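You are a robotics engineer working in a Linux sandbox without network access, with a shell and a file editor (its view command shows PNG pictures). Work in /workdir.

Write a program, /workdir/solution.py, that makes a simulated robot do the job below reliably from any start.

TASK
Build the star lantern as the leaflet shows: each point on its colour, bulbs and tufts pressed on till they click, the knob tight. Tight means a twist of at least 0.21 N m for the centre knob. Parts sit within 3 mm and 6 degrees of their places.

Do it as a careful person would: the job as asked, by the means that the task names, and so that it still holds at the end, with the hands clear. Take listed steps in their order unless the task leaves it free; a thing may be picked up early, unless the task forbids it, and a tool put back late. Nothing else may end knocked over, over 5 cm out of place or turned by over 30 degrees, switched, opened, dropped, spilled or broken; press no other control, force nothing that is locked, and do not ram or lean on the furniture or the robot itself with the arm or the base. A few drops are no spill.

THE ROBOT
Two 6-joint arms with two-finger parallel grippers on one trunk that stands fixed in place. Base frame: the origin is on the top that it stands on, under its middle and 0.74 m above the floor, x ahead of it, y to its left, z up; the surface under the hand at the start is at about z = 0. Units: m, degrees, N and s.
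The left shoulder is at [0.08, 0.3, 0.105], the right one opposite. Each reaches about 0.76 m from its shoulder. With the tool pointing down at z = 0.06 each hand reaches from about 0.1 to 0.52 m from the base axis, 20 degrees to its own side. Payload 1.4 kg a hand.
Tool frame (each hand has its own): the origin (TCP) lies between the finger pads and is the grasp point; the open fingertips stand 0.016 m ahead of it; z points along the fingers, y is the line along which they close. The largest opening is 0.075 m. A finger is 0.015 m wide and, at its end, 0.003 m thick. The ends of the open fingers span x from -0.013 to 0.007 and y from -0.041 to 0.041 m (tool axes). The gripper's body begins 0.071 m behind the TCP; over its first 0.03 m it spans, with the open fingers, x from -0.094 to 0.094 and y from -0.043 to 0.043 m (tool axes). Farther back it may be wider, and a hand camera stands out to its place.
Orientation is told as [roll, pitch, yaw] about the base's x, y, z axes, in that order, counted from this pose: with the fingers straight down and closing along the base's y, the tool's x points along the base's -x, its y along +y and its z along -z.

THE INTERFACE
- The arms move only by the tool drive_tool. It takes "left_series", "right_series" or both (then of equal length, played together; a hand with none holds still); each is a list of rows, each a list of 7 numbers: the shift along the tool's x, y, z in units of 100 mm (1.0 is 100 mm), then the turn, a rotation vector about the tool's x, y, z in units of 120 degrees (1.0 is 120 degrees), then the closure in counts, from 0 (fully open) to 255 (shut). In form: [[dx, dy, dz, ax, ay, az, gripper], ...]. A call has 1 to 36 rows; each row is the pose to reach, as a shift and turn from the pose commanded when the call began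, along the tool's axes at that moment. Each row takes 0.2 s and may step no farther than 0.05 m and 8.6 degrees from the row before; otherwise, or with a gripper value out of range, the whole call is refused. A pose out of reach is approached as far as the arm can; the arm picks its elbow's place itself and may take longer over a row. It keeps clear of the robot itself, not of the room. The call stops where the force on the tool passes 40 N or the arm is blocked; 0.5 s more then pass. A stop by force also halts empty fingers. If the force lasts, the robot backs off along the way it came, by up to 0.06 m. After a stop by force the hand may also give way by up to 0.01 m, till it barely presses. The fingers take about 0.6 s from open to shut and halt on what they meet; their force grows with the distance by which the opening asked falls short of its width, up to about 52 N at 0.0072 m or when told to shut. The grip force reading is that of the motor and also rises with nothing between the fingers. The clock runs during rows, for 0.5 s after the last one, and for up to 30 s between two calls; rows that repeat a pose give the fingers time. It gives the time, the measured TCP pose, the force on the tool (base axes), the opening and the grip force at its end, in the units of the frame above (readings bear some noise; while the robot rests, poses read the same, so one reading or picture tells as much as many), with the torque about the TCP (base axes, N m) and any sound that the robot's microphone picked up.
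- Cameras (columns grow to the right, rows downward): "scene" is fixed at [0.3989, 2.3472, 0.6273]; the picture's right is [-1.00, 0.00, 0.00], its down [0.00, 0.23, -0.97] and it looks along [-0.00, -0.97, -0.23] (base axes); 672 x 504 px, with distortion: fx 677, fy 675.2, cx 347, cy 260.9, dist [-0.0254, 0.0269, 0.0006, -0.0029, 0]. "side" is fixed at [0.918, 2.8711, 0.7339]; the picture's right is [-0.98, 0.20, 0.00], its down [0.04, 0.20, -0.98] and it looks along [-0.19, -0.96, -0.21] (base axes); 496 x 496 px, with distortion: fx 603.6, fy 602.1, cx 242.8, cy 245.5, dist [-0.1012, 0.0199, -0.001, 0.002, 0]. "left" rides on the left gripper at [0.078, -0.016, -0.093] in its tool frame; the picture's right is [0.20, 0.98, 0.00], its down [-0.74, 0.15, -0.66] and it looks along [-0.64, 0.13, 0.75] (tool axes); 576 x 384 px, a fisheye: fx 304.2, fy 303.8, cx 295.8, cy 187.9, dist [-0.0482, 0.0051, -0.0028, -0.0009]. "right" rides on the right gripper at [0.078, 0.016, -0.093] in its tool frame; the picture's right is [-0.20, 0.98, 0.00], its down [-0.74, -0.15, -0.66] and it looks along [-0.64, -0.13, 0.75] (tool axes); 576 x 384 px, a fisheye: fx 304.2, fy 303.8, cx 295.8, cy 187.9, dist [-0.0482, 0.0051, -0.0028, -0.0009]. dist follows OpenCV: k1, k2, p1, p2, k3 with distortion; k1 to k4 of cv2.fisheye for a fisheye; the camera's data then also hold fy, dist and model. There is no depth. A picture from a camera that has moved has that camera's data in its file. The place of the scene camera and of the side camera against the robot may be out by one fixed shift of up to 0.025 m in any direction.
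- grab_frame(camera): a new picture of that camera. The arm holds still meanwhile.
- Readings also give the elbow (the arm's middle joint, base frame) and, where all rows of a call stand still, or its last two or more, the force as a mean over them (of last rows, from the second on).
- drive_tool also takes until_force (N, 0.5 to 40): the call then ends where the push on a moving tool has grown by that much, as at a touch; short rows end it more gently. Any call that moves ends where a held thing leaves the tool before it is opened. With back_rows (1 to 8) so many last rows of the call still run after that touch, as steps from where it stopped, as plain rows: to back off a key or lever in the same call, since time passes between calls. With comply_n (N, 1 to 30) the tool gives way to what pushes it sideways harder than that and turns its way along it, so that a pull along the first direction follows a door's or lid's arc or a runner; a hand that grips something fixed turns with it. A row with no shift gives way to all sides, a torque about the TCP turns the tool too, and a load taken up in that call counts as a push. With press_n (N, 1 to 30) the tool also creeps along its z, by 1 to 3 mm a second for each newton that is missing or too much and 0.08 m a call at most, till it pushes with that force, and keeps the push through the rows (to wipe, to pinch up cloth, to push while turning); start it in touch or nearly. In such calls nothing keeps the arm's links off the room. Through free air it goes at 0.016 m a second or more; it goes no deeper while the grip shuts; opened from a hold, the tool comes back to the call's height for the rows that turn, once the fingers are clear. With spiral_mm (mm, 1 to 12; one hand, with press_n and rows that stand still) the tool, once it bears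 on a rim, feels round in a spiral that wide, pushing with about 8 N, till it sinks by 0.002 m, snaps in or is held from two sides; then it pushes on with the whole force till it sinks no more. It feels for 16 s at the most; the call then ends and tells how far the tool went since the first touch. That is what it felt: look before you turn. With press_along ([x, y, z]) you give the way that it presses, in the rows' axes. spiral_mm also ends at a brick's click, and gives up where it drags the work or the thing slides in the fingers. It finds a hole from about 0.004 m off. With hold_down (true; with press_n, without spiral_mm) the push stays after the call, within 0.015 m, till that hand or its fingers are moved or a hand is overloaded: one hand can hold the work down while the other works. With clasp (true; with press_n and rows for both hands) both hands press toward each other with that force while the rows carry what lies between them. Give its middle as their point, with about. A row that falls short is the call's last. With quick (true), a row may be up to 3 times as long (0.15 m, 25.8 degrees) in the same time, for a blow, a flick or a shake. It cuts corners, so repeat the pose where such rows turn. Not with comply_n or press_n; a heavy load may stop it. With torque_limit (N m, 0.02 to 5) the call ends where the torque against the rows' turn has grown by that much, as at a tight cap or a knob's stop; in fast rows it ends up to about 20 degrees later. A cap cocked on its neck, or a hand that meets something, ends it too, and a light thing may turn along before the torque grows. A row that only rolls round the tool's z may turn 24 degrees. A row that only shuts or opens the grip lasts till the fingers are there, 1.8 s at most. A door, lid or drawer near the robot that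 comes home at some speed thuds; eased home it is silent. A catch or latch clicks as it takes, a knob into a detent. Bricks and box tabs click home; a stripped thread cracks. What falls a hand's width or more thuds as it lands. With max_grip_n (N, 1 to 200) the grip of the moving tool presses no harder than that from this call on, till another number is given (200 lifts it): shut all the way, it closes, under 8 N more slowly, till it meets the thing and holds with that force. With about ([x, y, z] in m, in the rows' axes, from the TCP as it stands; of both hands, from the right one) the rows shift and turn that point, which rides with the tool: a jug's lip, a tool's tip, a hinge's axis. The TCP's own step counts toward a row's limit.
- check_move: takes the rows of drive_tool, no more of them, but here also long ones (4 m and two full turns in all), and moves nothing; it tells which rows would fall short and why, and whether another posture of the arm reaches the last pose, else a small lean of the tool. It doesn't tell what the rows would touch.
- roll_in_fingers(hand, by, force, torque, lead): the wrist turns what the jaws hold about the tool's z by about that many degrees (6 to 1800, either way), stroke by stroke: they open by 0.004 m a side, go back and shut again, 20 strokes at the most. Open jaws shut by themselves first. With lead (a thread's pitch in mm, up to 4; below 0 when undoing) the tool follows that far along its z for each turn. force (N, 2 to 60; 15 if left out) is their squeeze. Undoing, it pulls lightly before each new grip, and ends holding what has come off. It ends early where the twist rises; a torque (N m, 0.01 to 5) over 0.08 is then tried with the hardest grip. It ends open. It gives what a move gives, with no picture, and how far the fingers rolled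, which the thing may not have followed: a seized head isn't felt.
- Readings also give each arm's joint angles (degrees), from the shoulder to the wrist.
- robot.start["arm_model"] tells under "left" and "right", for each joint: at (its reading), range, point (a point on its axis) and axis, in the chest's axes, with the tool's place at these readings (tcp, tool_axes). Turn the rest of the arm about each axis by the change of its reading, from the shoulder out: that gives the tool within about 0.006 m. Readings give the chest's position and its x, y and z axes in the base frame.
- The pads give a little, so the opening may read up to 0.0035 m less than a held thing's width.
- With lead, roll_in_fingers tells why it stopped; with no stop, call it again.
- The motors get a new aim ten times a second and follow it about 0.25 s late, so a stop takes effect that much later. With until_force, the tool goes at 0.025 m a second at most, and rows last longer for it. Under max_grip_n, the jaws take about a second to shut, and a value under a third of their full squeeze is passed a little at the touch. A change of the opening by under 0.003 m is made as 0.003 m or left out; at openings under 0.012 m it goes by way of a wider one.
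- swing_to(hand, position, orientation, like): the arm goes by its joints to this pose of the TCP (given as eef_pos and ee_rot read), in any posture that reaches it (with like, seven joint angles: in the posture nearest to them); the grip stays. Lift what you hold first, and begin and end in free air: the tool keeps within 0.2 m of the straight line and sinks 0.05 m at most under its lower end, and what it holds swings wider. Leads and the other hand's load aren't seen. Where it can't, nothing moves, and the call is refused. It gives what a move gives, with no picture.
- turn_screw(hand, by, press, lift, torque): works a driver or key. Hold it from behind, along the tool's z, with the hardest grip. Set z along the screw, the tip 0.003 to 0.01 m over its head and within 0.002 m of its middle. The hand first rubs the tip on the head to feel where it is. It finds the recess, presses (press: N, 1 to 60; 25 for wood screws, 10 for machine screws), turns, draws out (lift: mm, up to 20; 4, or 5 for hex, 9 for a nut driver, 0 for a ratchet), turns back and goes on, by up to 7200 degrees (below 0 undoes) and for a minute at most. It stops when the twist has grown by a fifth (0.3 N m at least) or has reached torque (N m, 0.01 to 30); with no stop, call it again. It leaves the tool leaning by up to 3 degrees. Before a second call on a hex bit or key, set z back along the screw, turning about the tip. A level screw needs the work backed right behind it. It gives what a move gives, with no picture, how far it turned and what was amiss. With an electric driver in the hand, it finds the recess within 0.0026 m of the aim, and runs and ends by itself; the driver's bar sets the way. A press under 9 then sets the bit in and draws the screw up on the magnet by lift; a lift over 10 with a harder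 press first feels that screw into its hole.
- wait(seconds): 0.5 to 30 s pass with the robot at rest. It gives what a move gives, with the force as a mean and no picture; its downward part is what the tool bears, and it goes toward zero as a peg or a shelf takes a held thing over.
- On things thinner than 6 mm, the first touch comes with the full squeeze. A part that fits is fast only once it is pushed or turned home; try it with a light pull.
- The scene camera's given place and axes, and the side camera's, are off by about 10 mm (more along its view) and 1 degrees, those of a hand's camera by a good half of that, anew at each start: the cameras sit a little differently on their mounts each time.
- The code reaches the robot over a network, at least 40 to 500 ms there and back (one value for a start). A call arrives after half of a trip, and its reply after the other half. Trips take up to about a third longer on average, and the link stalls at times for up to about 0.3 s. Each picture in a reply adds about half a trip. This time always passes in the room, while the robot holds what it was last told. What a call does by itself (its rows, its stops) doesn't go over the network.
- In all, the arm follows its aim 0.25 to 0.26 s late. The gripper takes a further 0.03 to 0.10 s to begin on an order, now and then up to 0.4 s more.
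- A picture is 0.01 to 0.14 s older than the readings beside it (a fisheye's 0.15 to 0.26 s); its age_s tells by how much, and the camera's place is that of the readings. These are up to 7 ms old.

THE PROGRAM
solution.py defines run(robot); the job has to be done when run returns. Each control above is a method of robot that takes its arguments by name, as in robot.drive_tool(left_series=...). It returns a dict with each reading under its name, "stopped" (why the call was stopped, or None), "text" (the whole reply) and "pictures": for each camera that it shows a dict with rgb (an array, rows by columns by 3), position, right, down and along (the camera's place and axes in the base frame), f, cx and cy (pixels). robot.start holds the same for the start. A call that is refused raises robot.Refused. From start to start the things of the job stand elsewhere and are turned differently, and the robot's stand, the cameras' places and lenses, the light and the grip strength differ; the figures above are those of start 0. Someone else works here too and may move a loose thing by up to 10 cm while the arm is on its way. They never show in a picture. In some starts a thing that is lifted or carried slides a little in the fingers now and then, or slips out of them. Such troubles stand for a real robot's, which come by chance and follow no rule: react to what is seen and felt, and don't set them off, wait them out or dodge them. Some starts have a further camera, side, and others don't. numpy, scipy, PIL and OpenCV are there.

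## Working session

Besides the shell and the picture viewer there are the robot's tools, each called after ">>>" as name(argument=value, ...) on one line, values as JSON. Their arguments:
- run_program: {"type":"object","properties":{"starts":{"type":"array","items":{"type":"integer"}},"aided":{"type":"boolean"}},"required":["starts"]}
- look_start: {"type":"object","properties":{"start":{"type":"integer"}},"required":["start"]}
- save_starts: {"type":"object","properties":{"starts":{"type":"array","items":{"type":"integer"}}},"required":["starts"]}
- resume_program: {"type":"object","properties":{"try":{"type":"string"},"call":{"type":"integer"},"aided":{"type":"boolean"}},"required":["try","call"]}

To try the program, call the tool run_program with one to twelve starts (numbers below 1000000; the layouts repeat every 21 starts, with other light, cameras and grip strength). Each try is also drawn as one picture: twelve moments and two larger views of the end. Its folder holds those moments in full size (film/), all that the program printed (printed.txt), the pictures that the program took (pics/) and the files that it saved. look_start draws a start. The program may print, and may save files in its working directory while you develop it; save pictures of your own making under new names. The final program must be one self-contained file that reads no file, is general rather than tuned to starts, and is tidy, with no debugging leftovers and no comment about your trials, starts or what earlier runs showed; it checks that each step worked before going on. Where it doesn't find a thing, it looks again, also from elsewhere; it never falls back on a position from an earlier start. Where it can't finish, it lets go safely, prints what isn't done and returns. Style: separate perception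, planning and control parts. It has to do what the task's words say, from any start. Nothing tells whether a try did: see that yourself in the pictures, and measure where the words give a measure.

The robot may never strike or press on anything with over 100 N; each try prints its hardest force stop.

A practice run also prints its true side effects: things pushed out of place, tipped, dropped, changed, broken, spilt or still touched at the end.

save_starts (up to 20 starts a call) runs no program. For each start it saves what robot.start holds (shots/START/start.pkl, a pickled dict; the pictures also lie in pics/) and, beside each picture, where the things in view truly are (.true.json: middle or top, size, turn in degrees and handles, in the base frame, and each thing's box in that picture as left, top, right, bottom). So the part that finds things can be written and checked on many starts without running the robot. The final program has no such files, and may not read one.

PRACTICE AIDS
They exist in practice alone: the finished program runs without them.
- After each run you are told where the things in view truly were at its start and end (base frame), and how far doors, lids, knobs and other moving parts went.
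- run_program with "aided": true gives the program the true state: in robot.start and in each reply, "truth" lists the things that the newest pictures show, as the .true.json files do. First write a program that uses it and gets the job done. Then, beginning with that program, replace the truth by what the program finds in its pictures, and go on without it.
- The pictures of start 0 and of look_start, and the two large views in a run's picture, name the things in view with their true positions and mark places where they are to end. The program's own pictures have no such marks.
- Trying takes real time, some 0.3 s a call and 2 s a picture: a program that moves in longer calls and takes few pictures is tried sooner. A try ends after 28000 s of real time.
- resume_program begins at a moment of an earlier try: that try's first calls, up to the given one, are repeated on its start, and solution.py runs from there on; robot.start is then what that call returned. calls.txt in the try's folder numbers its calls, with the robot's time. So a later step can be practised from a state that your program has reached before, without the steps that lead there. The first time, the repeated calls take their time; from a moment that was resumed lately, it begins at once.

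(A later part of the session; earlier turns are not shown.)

```bash
cd /workdir && cat parts/55_grips.py parts/50_room.py parts/52_views.py
```

```text
# =============================================================================
# Planning: grips
# =============================================================================

# How each kind is held: height of the fingertips on it, its width there (mm), and the squeeze (N).
GRIPS = {"bulb": (13.0, 18.0, 30), "point": (50.0, 15.7, 50), "rosette": (8.0, 27.7, 40),
         "knob": (3.5, 29.8, 50), "tuft": (6.0, 27.0, 30), "frame": (62.0, 7.5, 25)}
FINGERTIPS = np.array([FINGER["tip"], FINGER["tip_back"]]) * [MM, 0, MM]
PAD = np.array([0, 0, 9 * MM])
HEADINGS = np.arange(0, 360, 15) * DEG
PITCHES = np.arange(-30, 66, 5) * DEG
TURNS = pose(rot=turn(2, HEADINGS))


def grip_pose(kind, heading, pitch):
    """The tool's pose in the axes of a part that it holds."""
    rot = tool_turn(heading, pitch)
    place = -rot @ PAD
    place[..., 2] = GRIPS[kind][0] * MM - (rot @ FINGERTIPS.T)[..., 2, :].min(-1)
    return pose(place, rot)


def approach_opening(kind):
    return (GRIPS[kind][1] + 18) * MM


def rise_of(kind):
    """How far the hand comes straight down on a part."""
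    return 0.06 if kind == "point" else 0.04


def tool_costs(room, tools, rise):
    """How awkward it is for one arm to come down by rise on each tool pose; inf where it fails."""
    low, low_margin = room.arm.solve(shifted(tools, UP * 0.008))
    high, high_margin = room.arm.solve(shifted(tools, UP * rise))
    margin = np.minimum(low_margin, high_margin)
    costs = np.full(margin.shape, np.inf)
    ok = margin > 2.5 * DEG
    if ok.any():
        gap = np.minimum(room.gap(low[ok]), room.gap(high[ok]) - 0.004)
        body = np.minimum(room.body_gap(low[ok]), room.body_gap(high[ok]))
        cost = ((np.arctan2(-tools[ok][:, 2, 0], -tools[ok][:, 2, 2]) - 10 * DEG) / (35 * DEG)) ** 2
        cost += (low[ok][:, 4] / (45 * DEG)) ** 2 + (low[ok][:, 5] / (130 * DEG)) ** 2
        cost += 3 * np.exp(-margin[ok] / (4 * DEG)) + 12 * np.exp(-gap / 0.004) + 8 * np.exp(-body / 0.014)
        costs[ok] = np.where((gap > 0.003) & (body > 0), cost, np.inf)
    return costs


def grip_costs(room, kind, place, rise=None):
    """The cost of each grip (pitch by heading) on a part at place."""
    return tool_costs(room, place @ grip_pose(kind, HEADINGS, PITCHES[:, None]), rise or rise_of(kind))


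def with_first_turn(kind, costs):
    """Costs by heading at a seat; the knob also needs the headings of its first turn."""
    return np.max([np.roll(costs, k, -1) for k in range(4 if kind == "knob" else 1)], axis=0)


def staging_spots(world, thing, yaw):
    """Places between the things where one of them can be set down, and the turns in which it fits at each."""
    others = np.array([t.home[:2] for t in world.things if t.home is not None])
    cells = table_grid(0.045, zip(others.min(0), others.max(0)))
    hull = ConvexHull(others).equations
    cells = cells[(cells[:, :2] @ hull[:, :2].T + hull[:, 2]).max(1) < 0.02]
    places = pose(cells, turn(2, yaw))
    rim = footprint(thing.shape.corners, 15 * MM)
    points = apply(places[:, None] @ TURNS, np.vstack([rim, rim[::3] / 2])).reshape(-1, 3)
    blocked = taken(world, points, [thing], 0.02) | (np.hypot(*points.T[:2]) < 0.08)
    blocked |= np.all(np.abs(np.abs(points[:, :2]) - [0.06, 0.3]) < [0.07, 0.125], axis=1)
    fits = ~blocked.reshape(len(cells), len(HEADINGS), -1).any(2)
    return places[fits.any(1)], fits[fits.any(1)]


@dataclass(eq=False)
class Transfer:
    """One carry of a part: the hand, its grip in the part's axes, and the staging place unless it goes to its seat."""

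    hand: str
    pitch: float
    grip: np.ndarray
    staging: np.ndarray | None
    cost: float


@dataclass
class Stroke:
    """How a hand turns the knob: from a heading, clockwise by sweep."""

    hand: str
    pitch: float
    heading: float
    sweep: float


def shunned(hand, failed):
    """Extra costs, by pitch, of grips like those of the plans that have failed."""
    return sum((1.5 * (np.abs(PITCHES - plan.pitch) < 8 * DEG) for plan in failed if plan and plan.hand == hand), 0 * PITCHES)


EXTRA_CARRY = 2.5


def plan_transfer(world, rooms, thing, goal, failed=()):
    """The first carry of the easiest way to bring a thing to goal, over staging spots if need be; or None."""
    def costs_at(place):
        return np.array([grip_costs(room, thing.kind, place) for room in rooms.values()])

    def any_way(costs):
        return np.broadcast_to(costs.min(-1, keepdims=True), costs.shape) if thing.shape.round else costs

    source, at_goal = costs_at(thing.pose), any_way(with_first_turn(thing.kind, costs_at(goal)))
    source += np.array([shunned(hand, failed) for hand in rooms])[..., None]
    onward, extra = at_goal, EXTRA_CARRY * (4 if thing.kind == "bulb" else 1)
    if (source + onward).min() > extra + 1:
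        spots, fits = staging_spots(world, thing, yaw_of(goal))
        staged = np.array([[any_way(np.roll(costs, -k, -1)) for k in range(len(HEADINGS))] for costs in map(costs_at, spots)])
        for _ in range(2 if len(spots) else 0):
            via = staged + np.where(fits, extra + (staged + onward).min((2, 3, 4)), np.inf)[:, :, None, None, None]
            onward = np.minimum(at_goal, via.min((0, 1)))
    total = source + onward
    if not np.isfinite(total.min()):
        return None
    best = hand, pitch, heading = np.unravel_index(total.argmin(), total.shape)
    staging = None
    if onward[best] < at_goal[best]:
        spot, k = np.unravel_index(via[:, :, hand, pitch, heading].argmin(), fits.shape)
        staging = spots[spot] @ TURNS[k]
    return Transfer(list(rooms)[hand], PITCHES[pitch], grip_pose(thing.kind, HEADINGS[heading], PITCHES[pitch]), staging, total.min())


def easiest_turn(room, thing, place, at_seat):
    """The pose at a place that is the easiest for the hand that holds a thing; None if it cannot get there."""
    places = place @ (TURNS if thing.shape.round else TURNS[:1])
    costs = tool_costs(room, places @ inverse(thing.pose), rise_of(thing.kind))
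    costs = with_first_turn(thing.kind, costs) if at_seat else costs
    return places[costs.argmin()] if np.isfinite(costs.min()) else None


def easiest_spot(world, room, thing):
    """The free pose on the table that is the easiest for the hand that holds a thing; or None."""
    spots, fits = staging_spots(world, thing, 0.0)
    places = (spots[:, None] @ TURNS)[fits]
    costs = tool_costs(room, places @ inverse(thing.pose), rise_of(thing.kind))
    return places[costs.argmin()] if np.isfinite(costs).any() else None


def plan_stroke(rooms, knob, failed=()):
    """The best stroke for turning the knob; or None."""
    offers = []
    for hand, room in rooms.items():
        costs = grip_costs(room, knob.kind, pose(knob.pose[:3, 3]), rise=0.015)
        for pitch, row, extra in zip(PITCHES, costs, shunned(hand, failed)):
            for first, heading in enumerate(HEADINGS):
                run = list(itertools.takewhile(lambda cost: cost < 6.5, np.roll(row[::-1], first + 1)[:14]))
                if len(run) > 2:
                    offers.append((len(run) - 1.5 * (np.mean(run) + extra), Stroke(hand, pitch, heading, (len(run) - 1) * HEADINGS[1])))
    return max(offers, key=lambda offer: offer[0], default=(0, None))[1]


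# =============================================================================
# Planning: free room and routes
# =============================================================================

# Balls that fill one finger, row by row: z, first and last x, distance from the pad, radius (mm).
FINGER_ROWS = ((11.5, -6, 6, 1.5, 2.5), (6, -10, 5, 2, 3), (-1, -16, 4, 3, 3.5), (-9, -22, 3, 4, 4.5),
               (-19, -29, 1, 6, 6.5), (-31, -38, -1, 9, 9), (-45, -48, -4, 12, 11.5), (-63, -80, -5, 14, 14))
JOINT_EFFORT = np.array([2, 2, 1.5, 1, 0.7, 0.5])


def hand_balls(side, opening, coarse=False):
    """Balls (x, y, z, radius) that fill the hand, in the tool's axes."""
    balls = [(x, s * (opening / MM / 2 + y), z, r) for z, back, front, y, r in FINGER_ROWS for s in (-1, 1)
             for x in np.linspace(back, front, int((front - back) / (1.6 * r)) + 2)]
    if coarse:
        balls = [(-10, 0, -20, 55), (-50, 0, -55, 60)]
    balls += [(x, y, -84, 24) for x in (-72, -44, -12) for y in (-24, 24)]
    balls += [(-44, 0, -125, 33), (-44, 0, -165, 35), (79, -16 * side, -94, 19), (50, -10 * side, -112, 18), (12, 0, -120, 20)]
    return np.array(balls) * MM


def load_balls(thing, held):
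    """Small balls on the underside of a thing that has the pose held in the tool's axes."""
    rim = footprint(thing.shape.corners, 12 * MM)
    points = apply(held, np.vstack([rim, rim[::2] / 2]))
    return np.c_[points, np.zeros(len(points))]


def arm_balls(chain, angles, carried):
    """Centres and radii of the balls that the tool carries, followed by those of the arm."""
    places, rots = chain.links(angles)
    motor = rots[3][..., 0] * 0.06
    arm = [places[3], places[3] + motor, places[3] - motor] + [places[1] + (places[2] - places[1]) * s for s in (1, 0.66, 0.33, 0)]
    centres = np.concatenate([apply(pose(places[4], rots[5]), carried[:, :3]), np.stack(arm, -2)], -2)
    return centres, np.r_[carried[:, 3], 0.04, 0.035, 0.035, 0.045, 0.04, 0.04, 0.05]


def from_segment(points, a, b):
    a, b = np.asarray(a, float)[..., None, :], np.asarray(b, float)[..., None, :]
    share = np.clip(((points - a) * (b - a)).sum(-1) / ((b - a) ** 2).sum(-1), 0, 1)
    return np.linalg.norm(points - a - share[..., None] * (b - a), axis=-1)


class Room:
    """The room that one arm has among the things, the other arm and the robot's body.

    The arm keeps above floor, and near the trunk for as long as the wall is not found.
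    """

    ENOUGH, NEAR = 0.035, np.array([0.39, 0.43])

    def __init__(self, world, hand, opening, other, load=None, ignore=(), floor=0.0):
        self.arm, self.other, self.floor = world.arms[hand], other, floor
        self.walled = any(thing.kind == "leaflet" and thing.pose is None for thing in world.things)
        self.carried = hand_balls(self.arm.chain.side, opening)
        self.laden, self.margin = load is not None, 0.022 if load is None else 0.017
        if self.laden:
            self.carried = np.vstack([self.carried, load])
        self.obstacles = [(t.shape, t.pose) for t in world.things if t.pose is not None and not t.holder and t not in ignore]

    def body_gap(self, angles):
        """The distance from the robot's own body, by a rough model of it."""
        chain = self.arm.chain
        centres, radii = arm_balls(chain, angles, self.carried)
        places = chain.links(angles)[0]
        own = np.minimum(from_segment(centres, chain.base * [1, 1, 0], chain.base) - 0.045,
                         from_segment(centres, places[0], places[1]) - 0.042)
        own[..., -4:] = 1
        plates = np.linalg.norm((np.abs(centres * [1, chain.side, 1] - [0.06, 0.3, 0]) - [0.035, 0.1, 0.02]).clip(0), axis=-1)
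        mast = np.minimum(from_segment(centres, (-0.007, 0, 0), (-0.007, 0, 0.055)) - 0.05,
                          from_segment(centres, (0, 0, 0.05), (-0.18, 0, 0.6)) - 0.028)
        return (np.minimum(np.minimum(own, plates), mast) - radii).min(-1)

    def gap(self, angles):
        """The distance from the table, the things and the other arm, up to ENOUGH."""
        centres, radii = arm_balls(self.arm.chain, angles, self.carried)
        points, radii = apply(self.arm.base, centres.reshape(-1, 3)), np.tile(radii, len(centres))
        gaps = np.minimum(points[:, 2] - radii - self.floor, self.ENOUGH)
        if self.walled:
            gaps = np.minimum(gaps, (self.NEAR - np.abs(points[:, :2])).min(1) - radii)
        for shape, place in self.obstacles:
            near = np.flatnonzero(np.linalg.norm(points - place[:3, 3], axis=1) < shape.extent + radii + self.ENOUGH)
            local = apply(inverse(place), points[near])
            low = local[:, 2] < shape.height + radii[near] + self.ENOUGH
            near, local = near[low], local[low]
            for faces in shape.faces if len(near) else ():
                gaps[near] = np.minimum(gaps[near], (local @ faces[:, :3].T + faces[:, 3]).max(1) - radii[near])
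        for centre, radius in zip(*self.other):
            gaps = np.minimum(gaps, np.linalg.norm(points - centre, axis=1) - radii - radius - 0.02)
        return gaps.reshape(len(centres), -1).min(1)

    def clearance(self, angles):
        return np.minimum(self.gap(angles), self.body_gap(angles))

    def any_nodes(self, start, goal, spread, rng):
        """Joint values scattered round the straight way."""
        chain = self.arm.chain
        nodes = start + (goal - start) * rng.uniform(-0.2, 1.2, (400, 1)).clip(0, 1)
        nodes += rng.normal(0, spread, (400, 6)) * rng.uniform(0.3, 1, (400, 1)) * [0.6, 1, 1, 1, 1, 1]
        return np.clip(nodes, np.maximum(chain.low + 6 * DEG, [-9, -9, 28 * DEG, -9, -1.2, -9]),
                       np.minimum(chain.high - 6 * DEG, [9, 9, 9, 9, 1.2, 9]))

    def level_nodes(self, start, goal, rng):
        """Joint values round the straight way at which the tool leans as at the goal, and is not much higher."""
        chain = self.arm.chain
        ends, tools = chain.tool(np.array([start, goal])), chain.tool(self.any_nodes(start, goal, 0.4, rng).repeat(3, 0))
        tools[:, 2, 3] = rng.uniform(ends[:, 2, 3].min(), ends[:, 2, 3].max() + 0.06, len(tools))
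        tools[:, :3, :3] = turn(2, bearing(tools[:, :3, 1]) - bearing(ends[1, :3, 1])) @ ends[1, :3, :3]
        nodes, margins = chain.solve(tools)
        return nodes[margins > 2 * DEG]

    def route(self, start, goal, rng):
        """Joint waypoints of a short free way from start to goal, or None. A load stays level if it can."""
        ends = np.array([start, goal])
        slack, ups = self.clearance(ends) - 0.002, self.arm.chain.tool(ends)[:, 2, :3]

        def free(a, b, lean):
            steps = np.linspace(a, b, int(np.abs(a - b).max() / (2 * DEG)) + 2)
            if np.linalg.norm(self.arm.chain.tool(steps)[:, 2, :3] - ups[1], axis=1).max() > np.linalg.norm(ups[0] - ups[1]) + lean:
                return False
            relief = slack + 0.06 * np.abs(steps[:, None] - ends).max(2)
            return np.all(self.clearance(steps) > np.minimum(relief.min(1), self.margin))

        for spread, lean in [(None, 10 * DEG), (None, 20 * DEG)] * self.laden + [(0.25, np.inf), (0.5, np.inf), (0.8, np.inf)]:
            if free(start, goal, lean):
                return ends
            nodes = self.any_nodes(start, goal, spread, rng) if spread else self.level_nodes(start, goal, rng)
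            nodes = np.vstack([ends, nodes[self.clearance(nodes) > self.margin + 0.005][:120]])
            way = shortest_way(nodes, partial(free, lean=lean))
            if way is not None:
                return way
        return None


def shortest_way(nodes, free):
    """The shortest chain of joint values from the first node to the second whose every step is free; or None."""
    lengths = np.linalg.norm((nodes[:, None] - nodes) * JOINT_EFFORT, axis=2) ** 1.1 + 0.1
    proven = set()
    for _ in range(120):
        before = dijkstra(lengths, indices=1, return_predecessors=True)[1]
        way = [0]
        while way[-1] != 1 and before[way[-1]] >= 0:
            way.append(before[way[-1]])
        if way[-1] != 1:
            break
        for a, b in sorted(set(itertools.pairwise(way)) - proven):
            if not free(nodes[a], nodes[b]):
                lengths[a, b] = lengths[b, a] = 0
                break
            proven.add((a, b))
        else:
            return nodes[way]
    return None


# =============================================================================
# Planning: where to look from
# =============================================================================

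def sight(world, sample, cameras, points):
    """How well each camera pose shows each point (0 to 1); sample is any view by that camera."""
    local = apply(inverse(cameras), points)
    pixels, distance = sample.picture.project(local), np.linalg.norm(local, axis=-1)
    seen = sample.picture.inside(pixels, 20) & (sample.picture.sample(world.hand_mask(sample), pixels) == 0)
    steep = (cameras[..., None, 2, 3] - points[:, 2]) / distance
    return seen * np.clip(0.28 / distance, 0, 1) ** 2 * np.clip(steep / 0.6, 0, 1)


def lookouts(room, rng, count=2500):
    """Free joint values at which the camera looks down on the table, and its poses there."""
    arm = room.arm
    angles = rng.uniform([-100, -45, 35, 15, -50, -110], [100, 70, 140, 85, 50, 110], (count, 6)) * DEG
    tools = arm.tool(angles)
    cameras = tools @ arm.mount
    keep = np.flatnonzero((tools[:, 2, 3] > 0.07) & (cameras[:, 2, 3] < 0.42) & (cameras[:, 2, 2] < -0.35))
    keep = keep[room.clearance(angles[keep]) > 0.03]
    return angles[keep], cameras[keep]


def effort(start, angles):
    return 1 + 0.25 * np.linalg.norm((angles - start) * JOINT_EFFORT, axis=-1)


def lookouts_on(world, room, sample, start, thing, rng):
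    """Lookouts on a thing, first those that are near and tell the most about its place and the arm's errors."""
    angles, cameras = lookouts(room, rng)
    quality = sight(world, sample, cameras, apply(thing.pose, thing.shape.corners[::7])).mean(1)
    best = np.argsort(-quality)[:40]
    doubts = []
    for q in angles[best]:
        slopes = world.relative(View(sample.hand, None, q, sample.lag, sample.opening), thing)[1] * np.repeat([1, 0.2], 3)[:, None]
        doubts.append(np.linalg.slogdet(np.eye(6) + slopes @ world.cov @ slopes.T / MM ** 2)[1])
    return angles[best[np.argsort(-np.array(doubts) * quality[best] / effort(start, angles[best]))]]
```

```bash
cd /workdir && cat parts/10_geometry.py parts/60_control.py parts/30_vision.py
```

```text
import itertools
from contextlib import suppress
from dataclasses import dataclass
from functools import cached_property, partial

import cv2
import numpy as np
from scipy.sparse.csgraph import dijkstra
from scipy.spatial import ConvexHull
from scipy.spatial.transform import Rotation

# =============================================================================
# Geometry and kinematics (metres, radians; poses are 4 x 4 matrices)
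# =============================================================================

MM = 1e-3
DEG = np.pi / 180
UP = np.array([0.0, 0.0, 1.0])


def unit(v):
    return v / (np.linalg.norm(v, axis=-1, keepdims=True) + 1e-12)


def wrap(angle):
    return (angle + np.pi) % (2 * np.pi) - np.pi


def turn(axis, angle):
    """Rotation matrices about the x (0), y (1) or z (2) axis."""
    angle = np.asarray(angle, float)
    i, j = (axis + 1) % 3, (axis + 2) % 3
    rot = np.zeros(angle.shape + (3, 3))
    rot[..., axis, axis] = 1
    rot[..., i, i] = rot[..., j, j] = np.cos(angle)
    rot[..., j, i] = np.sin(angle)
    rot[..., i, j] = -np.sin(angle)
    return rot


def pose(place=(0, 0, 0), rot=np.eye(3)):
    place, rot = np.asarray(place, float), np.asarray(rot, float)
    out = np.zeros(np.broadcast_shapes(place.shape[:-1], rot.shape[:-2]) + (4, 4))
    out[..., :3, :3], out[..., :3, 3], out[..., 3, 3] = rot, place, 1
    return out


def flat_pose(x, y, yaw=0.0, z=0.0):
    return pose(np.stack(np.broadcast_arrays(x, y, z), -1), turn(2, yaw))


def inverse(a):
    rot = np.swapaxes(a[..., :3, :3], -1, -2)
    return pose(-(rot @ a[..., :3, 3:])[..., 0], rot)


def apply(a, points):
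    """Points (n x 3) carried by one pose or by a stack of poses."""
    return points @ np.swapaxes(a[..., :3, :3], -1, -2) + a[..., None, :3, 3]


def shifted(a, shift):
    return pose(a[..., :3, 3] + shift, a[..., :3, :3])


def nudged(a, twist):
    """A pose shifted and turned about its own origin, along its parent's axes."""
    return pose(a[:3, 3] + twist[:3], Rotation.from_rotvec(twist[3:]).as_matrix() @ a[:3, :3])


def difference(a, b):
    """The twist that nudges pose b into pose a."""
    return np.r_[a[:3, 3] - b[:3, 3], Rotation.from_matrix(a[:3, :3] @ b[:3, :3].T).as_rotvec()]


def yaw_of(a):
    return np.arctan2(a[..., 1, 0], a[..., 0, 0])


def bearing(v):
    return np.arctan2(v[..., 1], v[..., 0])


def lean_of(a):
    return np.arccos(np.clip(a[2, 2], -1, 1))


DOWN = np.diag([-1.0, 1.0, -1.0])


def tool_turn(heading, pitch, roll=0.0):
    """Tool axes for fingers that lean from straight down by pitch toward heading."""
    return turn(2, heading) @ turn(1, -np.asarray(pitch)) @ turn(2, roll) @ DOWN


class Chain:
    """Kinematics of one arm. Joint values count in the sense of the link axes."""

    LIFT, UPPER, FORE = np.array([0.02, 0, 0]), np.array([0, 0, 0.264]), np.array([-0.06, 0, 0.245])
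    WRIST, TOOL = np.array([0, 0, 0.074]), np.array([0.044, 0, 0.1663])
    AXES, RESERVE = (2, 1, 1, 1, 0, 2), np.array([1, 1, 1, 3.5, 1, 1]) * DEG

    def __init__(self, side):
        self.side = side
        self.base = np.array([0.06, 0.3 * side, 0.105])
        self.sense = np.array([-side, 1, 1, 1, -side, -side])
        ends = np.array([[-148, -88, 2, -88, -88, -118], [173, 118, 175, 88, 88, 118]]) * DEG * self.sense
        self.low, self.high = ends.min(0), ends.max(0)

    def links(self, q):
        """Places of shoulder, elbow, two wrist joints and tool; axes of the six links."""
        rots = list(itertools.accumulate((turn(a, q[..., i]) for i, a in enumerate(self.AXES)), np.matmul))
        steps = [rots[0] @ self.LIFT, rots[1] @ self.UPPER, rots[2] @ self.FORE, rots[3] @ self.WRIST, rots[5] @ self.TOOL]
        return self.base + np.cumsum(steps, axis=0), rots

    def tool(self, q):
        places, rots = self.links(q)
        return pose(places[-1], rots[-1])

    def jacobian(self, q, point=None):
        """Twist of a point that rides with the tool, per unit of each joint."""
        places, rots = self.links(q)
        axes = np.array([rot[:, a] for rot, a in zip(rots, self.AXES)])
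        pivots = np.vstack([self.base, places[:4], places[3]])
        return np.vstack([np.cross(axes, (places[4] if point is None else point) - pivots).T, axes.T])

    def solve(self, tool, offset=0.0):
        """Joint values for tool poses, and the angle left to the nearest limit of motors that read less by offset."""
        rot = tool[..., :3, :3]
        wrist = tool[..., :3, 3] - rot @ self.TOOL - self.base
        q1 = bearing(wrist)
        rest = turn(2, -q1) @ rot
        total = np.arctan2(rest[..., 0, 2], rest[..., 2, 2]) % (2 * np.pi)
        r = np.hypot(wrist[..., 0], wrist[..., 1]) - self.LIFT[0] - self.WRIST[2] * np.sin(total)
        z = wrist[..., 2] - self.WRIST[2] * np.cos(total)
        a, b = self.UPPER[2], np.linalg.norm(self.FORE)
        bend = np.arccos(np.clip((r * r + z * z - a * a - b * b) / (2 * a * b), -1, 1))
        q2 = np.arctan2(r, z) - np.arctan2(b * np.sin(bend), a + b * np.cos(bend))
        q3 = bend + np.arctan2(-self.FORE[0], self.FORE[2])
        q5 = -np.arcsin(np.clip(rest[..., 1, 2], -1, 1))
        q = np.stack([q1, q2, q3, wrap(total - q2 - q3), q5, np.arctan2(rest[..., 1, 0], rest[..., 1, 1])], -1)
        return q, np.minimum((np.minimum(q - offset - self.low, self.high - q + offset) - self.RESERVE).min(-1), bend / 3 - DEG)


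CHAINS = {"left": Chain(1), "right": Chain(-1)}


# =============================================================================
# Control
# =============================================================================

FRICTION = np.array([0.35, 0.24, 0.53, 0.65, 0.75, 0.75]) * DEG
FRICTION_PER_LOAD = np.array([0, 0.138, 0.08, 0.27, 0.28, 0]) * DEG
SAG = np.array([0, 0.06, 0.02, 0.025, 0, 0])
AIM_SCATTER = np.array([0.4, 0.6, 0.8, 0.5, 0.3, 0.3]) * DEG
OPENINGS, CLOSURES = (0, 0.008, 0.016, 0.028, 0.04, 0.057, 0.075), (255, 230, 200, 160, 120, 60, 0)
ROW_SHIFT, ROW_TURN, MOST_ROWS = 0.046, 8 * DEG, 36


class Trouble(Exception):
    """A step did not go as planned."""


class Missing(Trouble):
    """A thing is not where it was."""

    def __init__(self, thing):
        super().__init__(f"the {thing.name} is not where it was")
        self.thing = thing


def friction(weight):
    """How far a joint's command has to lead before the joint moves."""
    return FRICTION + FRICTION_PER_LOAD * np.abs(weight)


def closure_for(opening):
    return float(np.interp(opening, OPENINGS, CLOSURES))


class Arm:
    """Drives one arm by its joints, with the friction and the give of each allowed for."""

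    def __init__(self, robot, hand, world):
        self.robot, self.hand, self.world = robot, hand, world
        self.calibration, self.chain = world.arms[hand], CHAINS[hand]
        self.command = self.joints_in(robot.start)
        self.links = self.command - give(-gravity(self.chain, self.command))
        self.closure, self.clicks = 0, 0
        self.learnt = np.zeros((3, 6))
        self.read(robot.start)

    def joints_in(self, reply):
        rot = Rotation.from_euler("xyz", reply[f"{self.hand}_ee_rot"], degrees=True).as_matrix() @ DOWN
        return self.chain.solve(pose(reply[f"{self.hand}_eef_pos"], rot))[0]

    def read(self, reply):
        """Takes in a reply; a link stays where it was for as long as the slack of its joint allows."""
        self.reply, self.motors, self.opening = reply, self.joints_in(reply), reply[f"{self.hand}_opening"]
        self.clicks += any(line.startswith("heard:") and ("snap" in line or "click" in line) for line in reply["text"].splitlines())
        weight, lead = gravity(self.chain, self.motors), self.command - self.motors
        limit = np.maximum(friction(weight), np.abs(lead) - AIM_SCATTER)
        most, least = (give(STIFFNESS * np.clip(lead + s * AIM_SCATTER, -limit, limit) - weight) for s in (1, -1))
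        self.links = np.clip(self.links, self.motors - most, self.motors - least)
        self.world.follow(self.hand, self.motors)

    @property
    def angles(self):
        return self.motors + self.calibration.lead(self.motors - self.links)

    @property
    def tool(self):
        return self.calibration.tool(self.angles)

    def state(self, picture=None):
        return View(self.hand, picture, self.motors, self.motors - self.links, self.opening)

    def view(self):
        return self.state(Picture(self.robot.grab_frame(camera=self.hand)["pictures"][self.hand]))

    def twist_about(self, point):
        """The torque on the tool about the upright axis through a point."""
        force, torque = (self.reply[f"{self.hand}_wrist_{name}"] for name in ("force", "torque"))
        return torque[2] + np.cross(self.tool[:3, 3] - point, force)[2]

    def rows(self, start, commands):
        """The rows of one call that lead from the command start through these commands."""
        moves = inverse(self.chain.tool(start)) @ self.chain.tool(np.array(commands))
        turns = Rotation.from_matrix(moves[:, :3, :3]).as_rotvec() / (120 * DEG)
        return {f"{self.hand}_series": np.c_[moves[:, :3, 3] * 10, turns, np.full(len(moves), self.closure)].tolist()}

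    def steps_between(self, a, b, speed=1.0):
        """How many rows it takes from one set of joint values to another."""
        tools = self.chain.tool(np.linspace(a, b, 9))
        steps = np.array([difference(p, q) for p, q in itertools.pairwise(tools)]).reshape(-1, 2, 3)
        return int((8 * np.linalg.norm(steps, axis=2) / (ROW_SHIFT, ROW_TURN)).max() / speed) + 1

    def drive(self, commands, **options):
        """Plays joint commands, a row each."""
        commands = np.clip(commands, self.chain.low + DEG / 2, self.chain.high - DEG / 2)
        commands = np.vstack([np.linspace(a, b, self.steps_between(a, b) + 1)[1:]
                              for a, b in itertools.pairwise([self.command, *commands])])
        for part in np.array_split(commands, (len(commands) - 1) // MOST_ROWS + 1):
            reply = self.robot.drive_tool(**self.rows(self.command, part), **options)
            self.command = self.joints_in(reply) if reply["stopped"] else part[-1]
            self.read(reply)
            if reply["stopped"]:
                log("STOP", reply["stopped"])
                self.regain()
                raise Trouble(reply["stopped"])

    def regain(self):
        """Makes the robot's commanded pose the one where the arm stands."""
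        self.command, self.learnt[0] = self.motors, 0
        with suppress(self.robot.Refused):
            self.read(self.robot.swing_to(hand=self.hand, position=list(self.reply[f"{self.hand}_eef_pos"]),
                                          orientation=list(self.reply[f"{self.hand}_ee_rot"])))

    def command_for(self, angles, sense=0, load=0.0):
        """The command that brings the links to angles, each moving in its sense, against a load on the joints."""
        weight = gravity(self.chain, angles)
        lead = sense * friction(weight) + self.learnt[sense, range(6)] + (load - SAG * weight) / STIFFNESS
        return angles - self.calibration.lead(give(STIFFNESS * lead - weight)) + lead

    def follow(self, path, hold=2, load=lambda angles: 0.0):
        """Carries the links through path, a row for each of its points; returns the sense of their last steps."""
        at, commands = self.angles, []
        for angles in path:
            sense = np.where(np.abs(angles - at) > 0.02 * DEG, np.sign(angles - at), 0).astype(int)
            at = np.where(sense, angles, at)
            commands.append(self.command_for(at, sense, load(at)))
        before = self.angles  # dev
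        self.drive(commands + commands[-1:] * hold)
        log_move(self, before, at, sense)
        return sense

    def travel(self, waypoints, speed=0.8):
        self.learnt[0] = 0
        self.follow(np.vstack([np.linspace(a, b, self.steps_between(a, b, speed) + 1)[1:] for a, b in itertools.pairwise(waypoints)]))
        if np.any(np.abs(self.command - self.motors) > friction(gravity(self.chain, self.motors)) + 2.5 * DEG):
            log("SHORT", (self.command - self.motors) / DEG)
            self.regain()

    def line(self, goal):
        """Moves the tool straight to a pose."""
        start = self.tool
        twist = difference(goal, start)
        count = int(max(np.linalg.norm(twist[:3]) / 0.008, np.linalg.norm(twist[3:]) / (4 * DEG))) + 2
        self.follow(self.calibration.solve(np.array([nudged(start, twist * s) for s in np.arange(1, count + 1) / count]))[0])

    def aim(self, point, goal, with_yaw=False):
        """Joint values at which a point of the tool lies as in the tool pose goal, by shoulder and wrist alone."""
        angles, target = self.angles, apply(goal, point[None])[0]
        axes, joints = ([0, 1, 2, 5], [1, 3, 4, 5]) if with_yaw else ([0, 1, 2], [1, 3, 4])
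        for _ in range(3):
            tool = self.calibration.tool(angles)
            miss = np.r_[target - apply(tool, point[None])[0], difference(goal, tool)[3:]]
            slopes = self.chain.jacobian(angles, apply(self.chain.tool(angles), point[None])[0])
            angles[joints] += np.linalg.solve(slopes[axes][:, joints], miss[axes])
        return angles

    def miss(self, point, goal, with_yaw=False):
        """How far off its goal the point would come down by the shoulder alone."""
        step = (self.aim(point, goal, with_yaw) - self.angles)[3:]
        slopes = self.chain.jacobian(self.angles, apply(self.chain.tool(self.angles), point[None])[0])[:, 3:]
        return np.linalg.norm(np.r_[slopes[:2] @ step, with_yaw * 0.05 * slopes[5] @ step])

    def settle(self, point, goal, tolerance, with_yaw=False):
        """Trims the wrist until the shoulder alone will bring the point down on its goal; learns what each joint needs."""
        for _ in range(14):
            if self.miss(point, goal, with_yaw) < tolerance:
                return
            step = (self.aim(point, goal, with_yaw) - self.angles) * [0, 0, 0, 1, 1, 1]
            step[np.abs(step) * [0, 0, 0, 0.22, 0.17, 0.07] < tolerance / 2] = 0
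            before = self.angles  # dev
            target = self.angles + 0.85 * step
            sense = self.follow([target])
            error = np.where(sense, 0.2 * np.clip(target - self.angles, -0.6 * DEG, 0.6 * DEG), 0.7 * (target - self.angles))
            self.learnt[sense, range(6)] = np.clip(self.learnt[sense, range(6)] + error, -2 * DEG, 2 * DEG)
            log("trim", step[3:] / DEG, (self.angles - before) / DEG, self.learnt[:, 2:5].ravel() / DEG, level=2)

    def dip(self, shoulder, rows=3):
        """Turns the shoulder alone to an angle."""
        self.follow(np.linspace(self.angles, self.angles + (shoulder - self.angles[1]) * np.eye(6)[1], rows + 1)[1:])

    def pressing(self, point, force):
        """The joint torques, by posture, with which a point of the tool pushes straight down."""
        return lambda angles: -force * self.chain.jacobian(angles, apply(self.chain.tool(angles), point[None])[0])[2]

    def push(self, point, goal, force, **options):
        """Pushes down with a point of the tool, where the tool pose goal has it. A stop only ends the push."""
        angles = self.aim(point, goal)
        with suppress(Trouble):
            self.drive([self.command_for(angles, 0, self.pressing(point, force)(angles))] * 3, **options)

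    def rise(self, height):
        """Lifts the tool straight up, by as much of a height as the arm can."""
        tools = np.array([shifted(self.tool, UP * height * share) for share in (1, 0.75, 0.5, 0.25)])
        self.line(tools[(self.calibration.solve(tools)[1] > 0).argmax()])

    def rest(self):
        self.drive([self.command_for(self.angles)] * 3)

    def fingers(self, opening, **options):
        """Sets the fingers while the links stay where they are."""
        self.closure = closure_for(opening)
        self.drive([self.command_for(self.angles)] * 6, **options)


# =============================================================================
# Perception: single pictures
# =============================================================================

WOOD = np.array([0.25, -0.39, 4.9])
# A colour is a product of ramps over (log red/green, log blue/green, log green, raw brightness):
# their weights, the value where the ramp is 0 and the value where it is 1.
COLOUR_RULES = {
    "wood": [((1, 0, 0, 0), 0.14, 0.2), ((1, 0.6, 0, 0), 0.18, 0.1), ((0.9, 1, 0, 0), -0.32, -0.24), ((0, 0, 1, 0), 3.8, 4.2)],
    "white": [((1, 0, 0, 0), 0.2, 0.13), ((1, 0, 0, 0), -0.16, -0.08), ((0, 1, 0, 0), -0.58, -0.44),
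              ((0, 1, 0, 0), 0.14, 0.06), ((0, 0, 1, 0), 4.2, 4.6)],
    "red": [((1, 0.6, 0, 0), 0.14, 0.3), ((1, 0, 0, 0), 0.1, 0.25)],
    "yellow": [((0.9, 1, 0, 0), -0.22, -0.37), ((1, 0, 0, 0), -0.1, 0)],
    "green": [((1, 0, 0, 0), -0.08, -0.22), ((0, 1, 0, 0), -0.08, -0.22)],
    "blue": [((0, 1, 0, 0), 0.03, 0.13), ((-0.3, 1, 0, 0), 0, 0.1), ((0, 0, 0, 1), 40, 60)],
    "dark": [((0, 0, 0, 1), 115, 45)],
}


class Picture:
    """One fisheye picture: its lens, its colours and the search for edges."""

    def __init__(self, data):
        self.focal = np.array([data["f"], data["fy"]])
        self.centre = np.array([data["cx"], data["cy"]])
        self.k = np.r_[data["dist"][::-1], 1]
        self.image = cv2.GaussianBlur(np.asarray(data["rgb"], np.float32), (0, 0), 0.7)
        self.size = np.array(self.image.shape[1::-1])

    def project(self, points):
        """Pixels of points given in the camera's axes."""
        r = np.hypot(points[..., 0], points[..., 1]) + 1e-12
        angle = np.minimum(np.arctan2(r, points[..., 2]), 1.5)
        return points[..., :2] * (angle * np.polyval(self.k, angle ** 2) / r)[..., None] * self.focal + self.centre

    def inside(self, pixels, border=4):
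        within = np.all((pixels > border) & (pixels < self.size - 1 - border), axis=-1)
        return within & (np.linalg.norm((pixels - self.centre) / self.focal, axis=-1) < 0.96)

    @staticmethod
    def sample(image, pixels):
        flat = pixels.reshape(-1, 2).astype(np.float32)
        grid = np.resize(flat, (len(flat) // 1024 + 1, 1024, 2))
        values = cv2.remap(image, grid, None, cv2.INTER_LINEAR, borderMode=cv2.BORDER_REPLICATE)
        return values.reshape(grid.shape[0] * 1024, -1)[:len(flat)].reshape(pixels.shape[:-1] + image.shape[2:])

    def tints(self):
        """Log colour ratios and brightness, balanced on the table's wood."""
        red, green, blue = cv2.split(np.log(self.image + 8))
        tints = cv2.merge([red - green, blue - green, green])
        some, wood = tints[::4, ::4].reshape(-1, 3), WOOD
        for _ in range(4):
            near = some[(np.linalg.norm(some[:, :2] - wood[:2], axis=1) < 0.15) & (some[:, 2] > 4)]
            wood = np.median(near, axis=0) if len(near) > 300 else wood
        return tints + (WOOD - wood).astype(np.float32)

    @cached_property
    def colours(self):
        """For each name in COLOURS, how much every pixel has of it (0 to 1)."""
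        tints = np.dstack([self.tints(), self.image.max(2)])
        return np.array([np.prod([np.clip((tints @ np.float32(w) - zero) / (full - zero), 0, 1)
                                  for w, zero, full in COLOUR_RULES[name]], axis=0) for name in COLOURS])

    def find_edges(self, pixels, normals, reach, inner=None):
        """Distance along each normal to the best edge within reach, and its strength (0 to 1).

        With inner colours the edge is where that colour ends, else where the picture changes.
        """
        offsets = np.arange(-reach - 3, reach + 3.01, 0.5)
        rays = pixels[:, None] + normals[:, None] * offsets[:, None]
        if inner is None:
            side = (normals[:, ::-1] * [-1, 1])[:, None]
            values = sum(self.sample(self.image, rays + s * side) for s in (-1, 0, 1)) / 3
            change = np.linalg.norm(values[:, 6:-4] - values[:, 4:-6], axis=2) / 30
        else:
            values = np.zeros(rays.shape[:2])
            for c in np.unique(inner):
                values[inner == c] = self.sample(self.colours[c], rays[inner == c])
            change = sum(values[:, 5 - s:-5 - s] - np.roll(values, -s, axis=1)[:, 5:-5] for s in (1, 3, 5)) / 2.4
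        offsets = offsets[6:-6]
        before, middle, after = change[:, :-2], change[:, 1:-1], change[:, 2:]
        peaks = middle * (middle >= before) * (middle > after)
        best = np.arange(len(pixels)), (peaks * np.exp(-(offsets / reach) ** 2)).argmax(1)
        bend = np.minimum(before[best] - 2 * middle[best] + after[best], -1e-6)
        return offsets[best[1]] + np.clip((before[best] - after[best]) / bend / 4, -0.5, 0.5), np.clip(peaks[best], 0, 1)


def image_edges(picture, points, directions):
    """Pixels and outward normals of edge points in camera axes, and the normals' pull on the points."""
    pixels = picture.project(points)
    slopes = np.stack([picture.project(points + step) - pixels for step in np.eye(3) * 1e-5], -1) * 1e5
    tangents = unit(np.einsum("nij,nj->ni", slopes, directions))
    normals = tangents[:, ::-1] * [-1, 1]
    return pixels, normals, np.einsum("ni,nij->nj", normals, slopes)


def hidden(points, eye, faces):
    """Which points have one of these convex bodies between them and the eye."""
    out = np.zeros(len(points), bool)
    for body in faces:
        depth = -0.3 * MM - body[:, 3] - points @ body[:, :3].T
        rate = (eye - points) @ body[:, :3].T
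        at = depth / np.where(np.abs(rate) < 1e-9, 1e-9, rate)
        out |= np.where(rate < 0, at, 0).max(1).clip(0) < np.where(rate >= 0, at, 1).min(1).clip(None, 1)
    return out
```

```bash
cd /workdir && cat src/devkit.py; cat build.py; cat solution.py; cat tmp/ed.py; ls tmp | tr '\n' ' '
```

```text
import sys,os,pickle,time,traceback; sys.path[:0]=['/workdir/tmp','/workdir/src']
from lantern import *
import lantern, lay
np.set_printoptions(precision=2,suppress=True,linewidth=190)
KIND={'star frame':'frame','lantern bulb':'bulb','tinsel tuft':'tuft','centre knob':'knob','centre rosette':'rosette'}
SHOW6=np.array([1000]*3+[1/DEG]*3)
def start_no(): return int(os.getcwd().split('start')[-1].split('_')[0])
def tpose(t):
    a=np.radians(t['yaw']); c=np.array(t['centre']); n=t['name']
    if n=='star frame': return flat_pose(c[0],c[1],a+np.pi/2)@pose([-.0065,0,0])
    P=flat_pose(c[0],c[1],a,max(t['foot_top_z'][0],0))
    return P@pose([-.0191,0,0]) if 'point' in n else P
def true_things(s):
    out=[]
    for t in lay.things(s%21):
        n=t['name']
        if 'point' in n: c=n.split()[0]; th=Thing('point',point_shape(c),c)
        elif n in KIND: th=Thing(KIND[n],globals()[KIND[n]+'_shape']())
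        else: continue
        th.true=tpose(t); out.append(th)
    return out
def true_world(s):
    T=true_things(s); W=World(T+[Thing('leaflet',leaflet_shape()),Thing('block',block_shape())])
    for t in T: W.put(t,t.true,np.array([1,1,.2,.002*1000,.002*1000,10*(not t.shape.round)])*MM)
    fr=[t for t in T if t.kind=='frame'][0]; W.put(W.things[-2],fr.true@pose([.19,0,0]),np.zeros(6))
    b=np.array([t.true[:3,3] for t in T if t.kind=='bulb']).reshape(-1,3)
    if len(b)>1: d=b[0]-b[1]; W.put(W.things[-1],flat_pose(*b.mean(0)[:2],bearing(d)),np.zeros(6))
    return W
VERB=[2]; RAW=[]; QUIET=[0]; CALLS=[0]
def _v(self):
    r=self.robot.grab_frame(camera=self.hand); d=r["pictures"][self.hand]; v=self.state(Picture(d))
    v.no=CALLS[0]; RAW.append((self.hand,d,v.motors,v.lag,v.opening)); v.raw=RAW[-1]; del RAW[:-3]; watch(r.get('truth')); return v
Arm.view=_v
TRUTH={}
def watch(truth):
    if isinstance(truth,dict): truth=truth.get('things',[])
    for t in truth or []:
        n=t['name']; c=np.array(t['centre']); old=TRUTH.setdefault(n,[])
        if all(np.linalg.norm(c-o)>.008 for o in old):
            if old and (t['foot_top_z'][0]<.008 or t['tilt']>12) and (len(old)>=5 or n.split()[1] not in('bulb','tuft')): print('   TRUTH',n,t['centre'],t['yaw'],'tilt',t['tilt'],t['foot_top_z'])
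            old.append(c)
def compare(W,s):
    T=true_things(s); fr=W.things[0]; A=[t for t in T if t.kind=='frame'][0].true@inverse(fr.pose); out=[]
    for t in W.things:
        if t.kind in('frame','block'): continue
        if t.pose is None: out.append(t.name+' MISSING'); continue
        if t.kind=='leaflet': rel=inverse(fr.pose)@t.pose; out.append(f'leaflet {rel[:2,3]} {yaw_of(rel)/DEG:.0f}'); continue
        e=min([np.linalg.norm((A@t.pose-u.true)[:2,3])*1000 for u in T if u.name==t.name]+[999]); out.append(f'{t.name[:4]} {e:.0f}')
    print('SURVEY',', '.join(out))
def log(*a,level=1):
    if level<=VERB[0]: print(' '*2*level+' '.join(f'{x:.2f}' if isinstance(x,float) and abs(x)>.1 else f'{x:.4f}' if isinstance(x,float) else str(x) for x in a),f'@{CALLS[0]}' if str(a[0])[:2] in('==','!!') else '')
def log_seat(arm,thing,seat,tag='seat'):
    p=arm.tool@thing.pose if thing.holder else thing.pose; R=turn(2,bearing(arm.tool[:3,1])-np.pi/2); d=difference(p,seat)
    print(f'  {tag} {thing.kind}',both(R.T)@d*SHOW6*[1,1,1,1,1,not thing.shape.round])
class Counting:
    def __init__(s,robot): s._r=robot; s.start=robot.start; s.Refused=robot.Refused
    def __getattr__(s,k):
        f=getattr(s._r,k)
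        def g(**kw):
            CALLS[0]+=1; r=f(**kw)
            for l in r['text'].splitlines():
                if l.startswith('heard'): print('   ',l,f'@{CALLS[0]}')
            return r
        return g
def checkpoint(B):
    rig=B.rig; rb=rig.robot; rig.robot=None
    rig.view=None
    for a in rig.arms.values(): a.robot=None
    for v in rig.samples.values(): v.picture.__dict__.pop('colours',None); v.picture.image=v.picture.image[:,:,:1].astype(np.uint8); v.raw=None
    pickle.dump((B,CALLS[0]),open(f'ck{CALLS[0]}.pkl','wb')); rig.robot=rb
    for a in rig.arms.values(): a.robot=rb
    print(f'checkpoint {CALLS[0]} left {len(B.steps)} cpu {time.process_time():.0f}')
def restore(robot,path):
    B,CALLS[0]=pickle.load(open(path,'rb')); B.rig.robot=rb=Counting(robot)
    for a in B.rig.arms.values(): a.robot=rb
    return B
def begin(robot):
    if robot.start['t']>0: return restore(robot,open('/workdir/tmp/resume.txt').read().strip())
    B=Builder(Rig(Counting(robot),World(kit()))); look_round(B.rig); compare(B.world,start_no()); checkpoint(B); return B
def overlay(view,fit,text):
    im=cv2.resize(np.asarray(view.raw[1]['rgb'])[:,:,::-1],None,fx=3,fy=3,interpolation=cv2.INTER_CUBIC)
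    px=getattr(fit,'pixels',view.picture.project(apply(fit.pose,fit.shape.corners)))
    for u in px: cv2.circle(im,(int((u[0]*3+1)*16),int((u[1]*3+1)*16)),20,(255,0,255),-1,cv2.LINE_AA,4)
    c=(px.min(0)+px.max(0))/2*3; h=max(np.ptp(px,axis=0).max()*3*.7,110); M=np.array([[-190/h,0,190+c[0]*190/h],[0,-190/h,190+c[1]*190/h]])
    im=cv2.warpAffine(cv2.GaussianBlur(im,(0,0),max(h/500,.3)),M,(380,380)); cv2.putText(im,text,(3,14),0,.45,(0,255,255),1); return im
SHOW=[lambda thing,fit: not fit.good]
def log_fit(world,view,thing,fit):
    if QUIET[0]: return
    if VERB[0]>=2 or not fit.good: print(f'   fit #{view.no} {thing.name} good{int(fit.good)} m{fit.match:.2f} t{fit.tint:.2f} n{fit.count}',fit.twist*SHOW6)
    n=f'{view.no:04d}_{thing.name.replace(" ","")}'
    if not fit.good: pickle.dump((world,view.raw,world.things.index(thing)),open(f'case_{n}.pkl','wb'))
    if SHOW[0](thing,fit): cv2.imwrite(f'fit_{n}.png',overlay(view,fit,f'{view.no} {thing.name} m{fit.match:.2f} t{fit.tint:.2f} n{fit.count}'))
_find=lantern.find
def _f(world,views,things,area=AREA):
    QUIET[0]=1; miss=[t for t in things if t.pose is None]; r=_find(world,views,things,area); QUIET[0]=0
    if miss: print('   find',things[0].name,len(views),'views',[t.pose[:2,3] for t in miss if t.pose is not None] if area is not AREA else '',r)
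    return r
def log_move(arm,before,at,sense):
    free=sys._getframe(2).f_code.co_name
    held=[t.kind for t in arm.world.things if t.holder==arm.hand]
    with open('moves.pkl','ab') as f: pickle.dump((CALLS[0],arm.hand,held,free,before,at,arm.angles,sense,arm.command,arm.motors,arm.learnt.copy()),f)
lantern.log_move=log_move
lantern.find=_f; lantern.log=log; lantern.log_fit=log_fit; lantern.log_seat=log_seat; lantern.log_step=checkpoint
def whole(robot):
    B=begin(robot)
    try: B.build(); print('DONE')
    except (Trouble,robot.Refused) as e: print('GIVE UP',e,B.steps)
    B.let_go()
def main(robot,body):
    out=sys.stdout; sys.stdout=open('log.txt','w',buffering=1)
    try: body(robot)
    except Exception: traceback.print_exc(file=sys.stdout); print(traceback.format_exc()[-300:],file=out)
    sys.stdout=out
import glob,sys,re
src=''.join(open(f).read() for f in sorted(glob.glob('/workdir/parts/[0-9]*.py')))
open('/workdir/src/lantern.py','w').write(src)
final=''.join(l for l in src.splitlines(True) if not re.match(r'\s*log(_\w+)?\(',l) and not l.rstrip().endswith('# dev'))
compile(final,'final','exec'); open('/workdir/src/final.py','w').write(final)
if 'final' in sys.argv: open('/workdir/solution.py','w').write(final)
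if 'dev' in sys.argv: open('/workdir/solution.py','w').write("import sys; sys.path[:0]=['/workdir/src']\nimport devkit\ndef run(robot): devkit.main(robot,devkit.whole)\n")
import sys; sys.path[:0]=['/workdir/src']
import devkit
def run(robot): devkit.main(robot,devkit.whole)
def sub(f,a,b,n=1):
    f='/workdir/'+f if '/' in f else __import__('glob').glob(f'/workdir/parts/{f}*')[0]
    s=open(f).read(); assert s.count(a)>=1,(f,a); open(f,'w').write(s.replace(a,b) if n==0 else s.replace(a,b,n))
def between(f,a,b,new):
    f='/workdir/'+f if '/' in f else __import__('glob').glob(f'/workdir/parts/{f}*')[0]
    s=open(f).read(); i=s.index(a); j=s.index(b,i) if b else len(s); open(f,'w').write(s[:i]+new+s[j:])
__pycache__ a.png b.png b0.png b1.png b1.py b2.png b3.png b4.png ba.pkl ba.py ba0.py ba1.txt c.png campose.pkl campose.py cams.pkl col0.py crop.py devkit_v1.py ed.py fing.pkl fing0.py fing1.py fing2.py fitframe.py fits.py gather1.py hy.py k3.py k4.py k5.py k6.py kerr.py kerr2.py lay.png lay.py leaf.py lg.sh m.py mv.py off.py pal.pkl pal.py parts_v1 plot.py resume.txt s0.png s1.txt s12.png s16.png s2.txt s4.png s8.png sc2.py seat.pkl seat1.py seg.py selfcol.py sh.py shapefit.py sim.py sim_a.txt sim_b.txt sum.py t1.py t2.py t3.py t4.py t5.py t6.py t7.py top.py z.py 
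```

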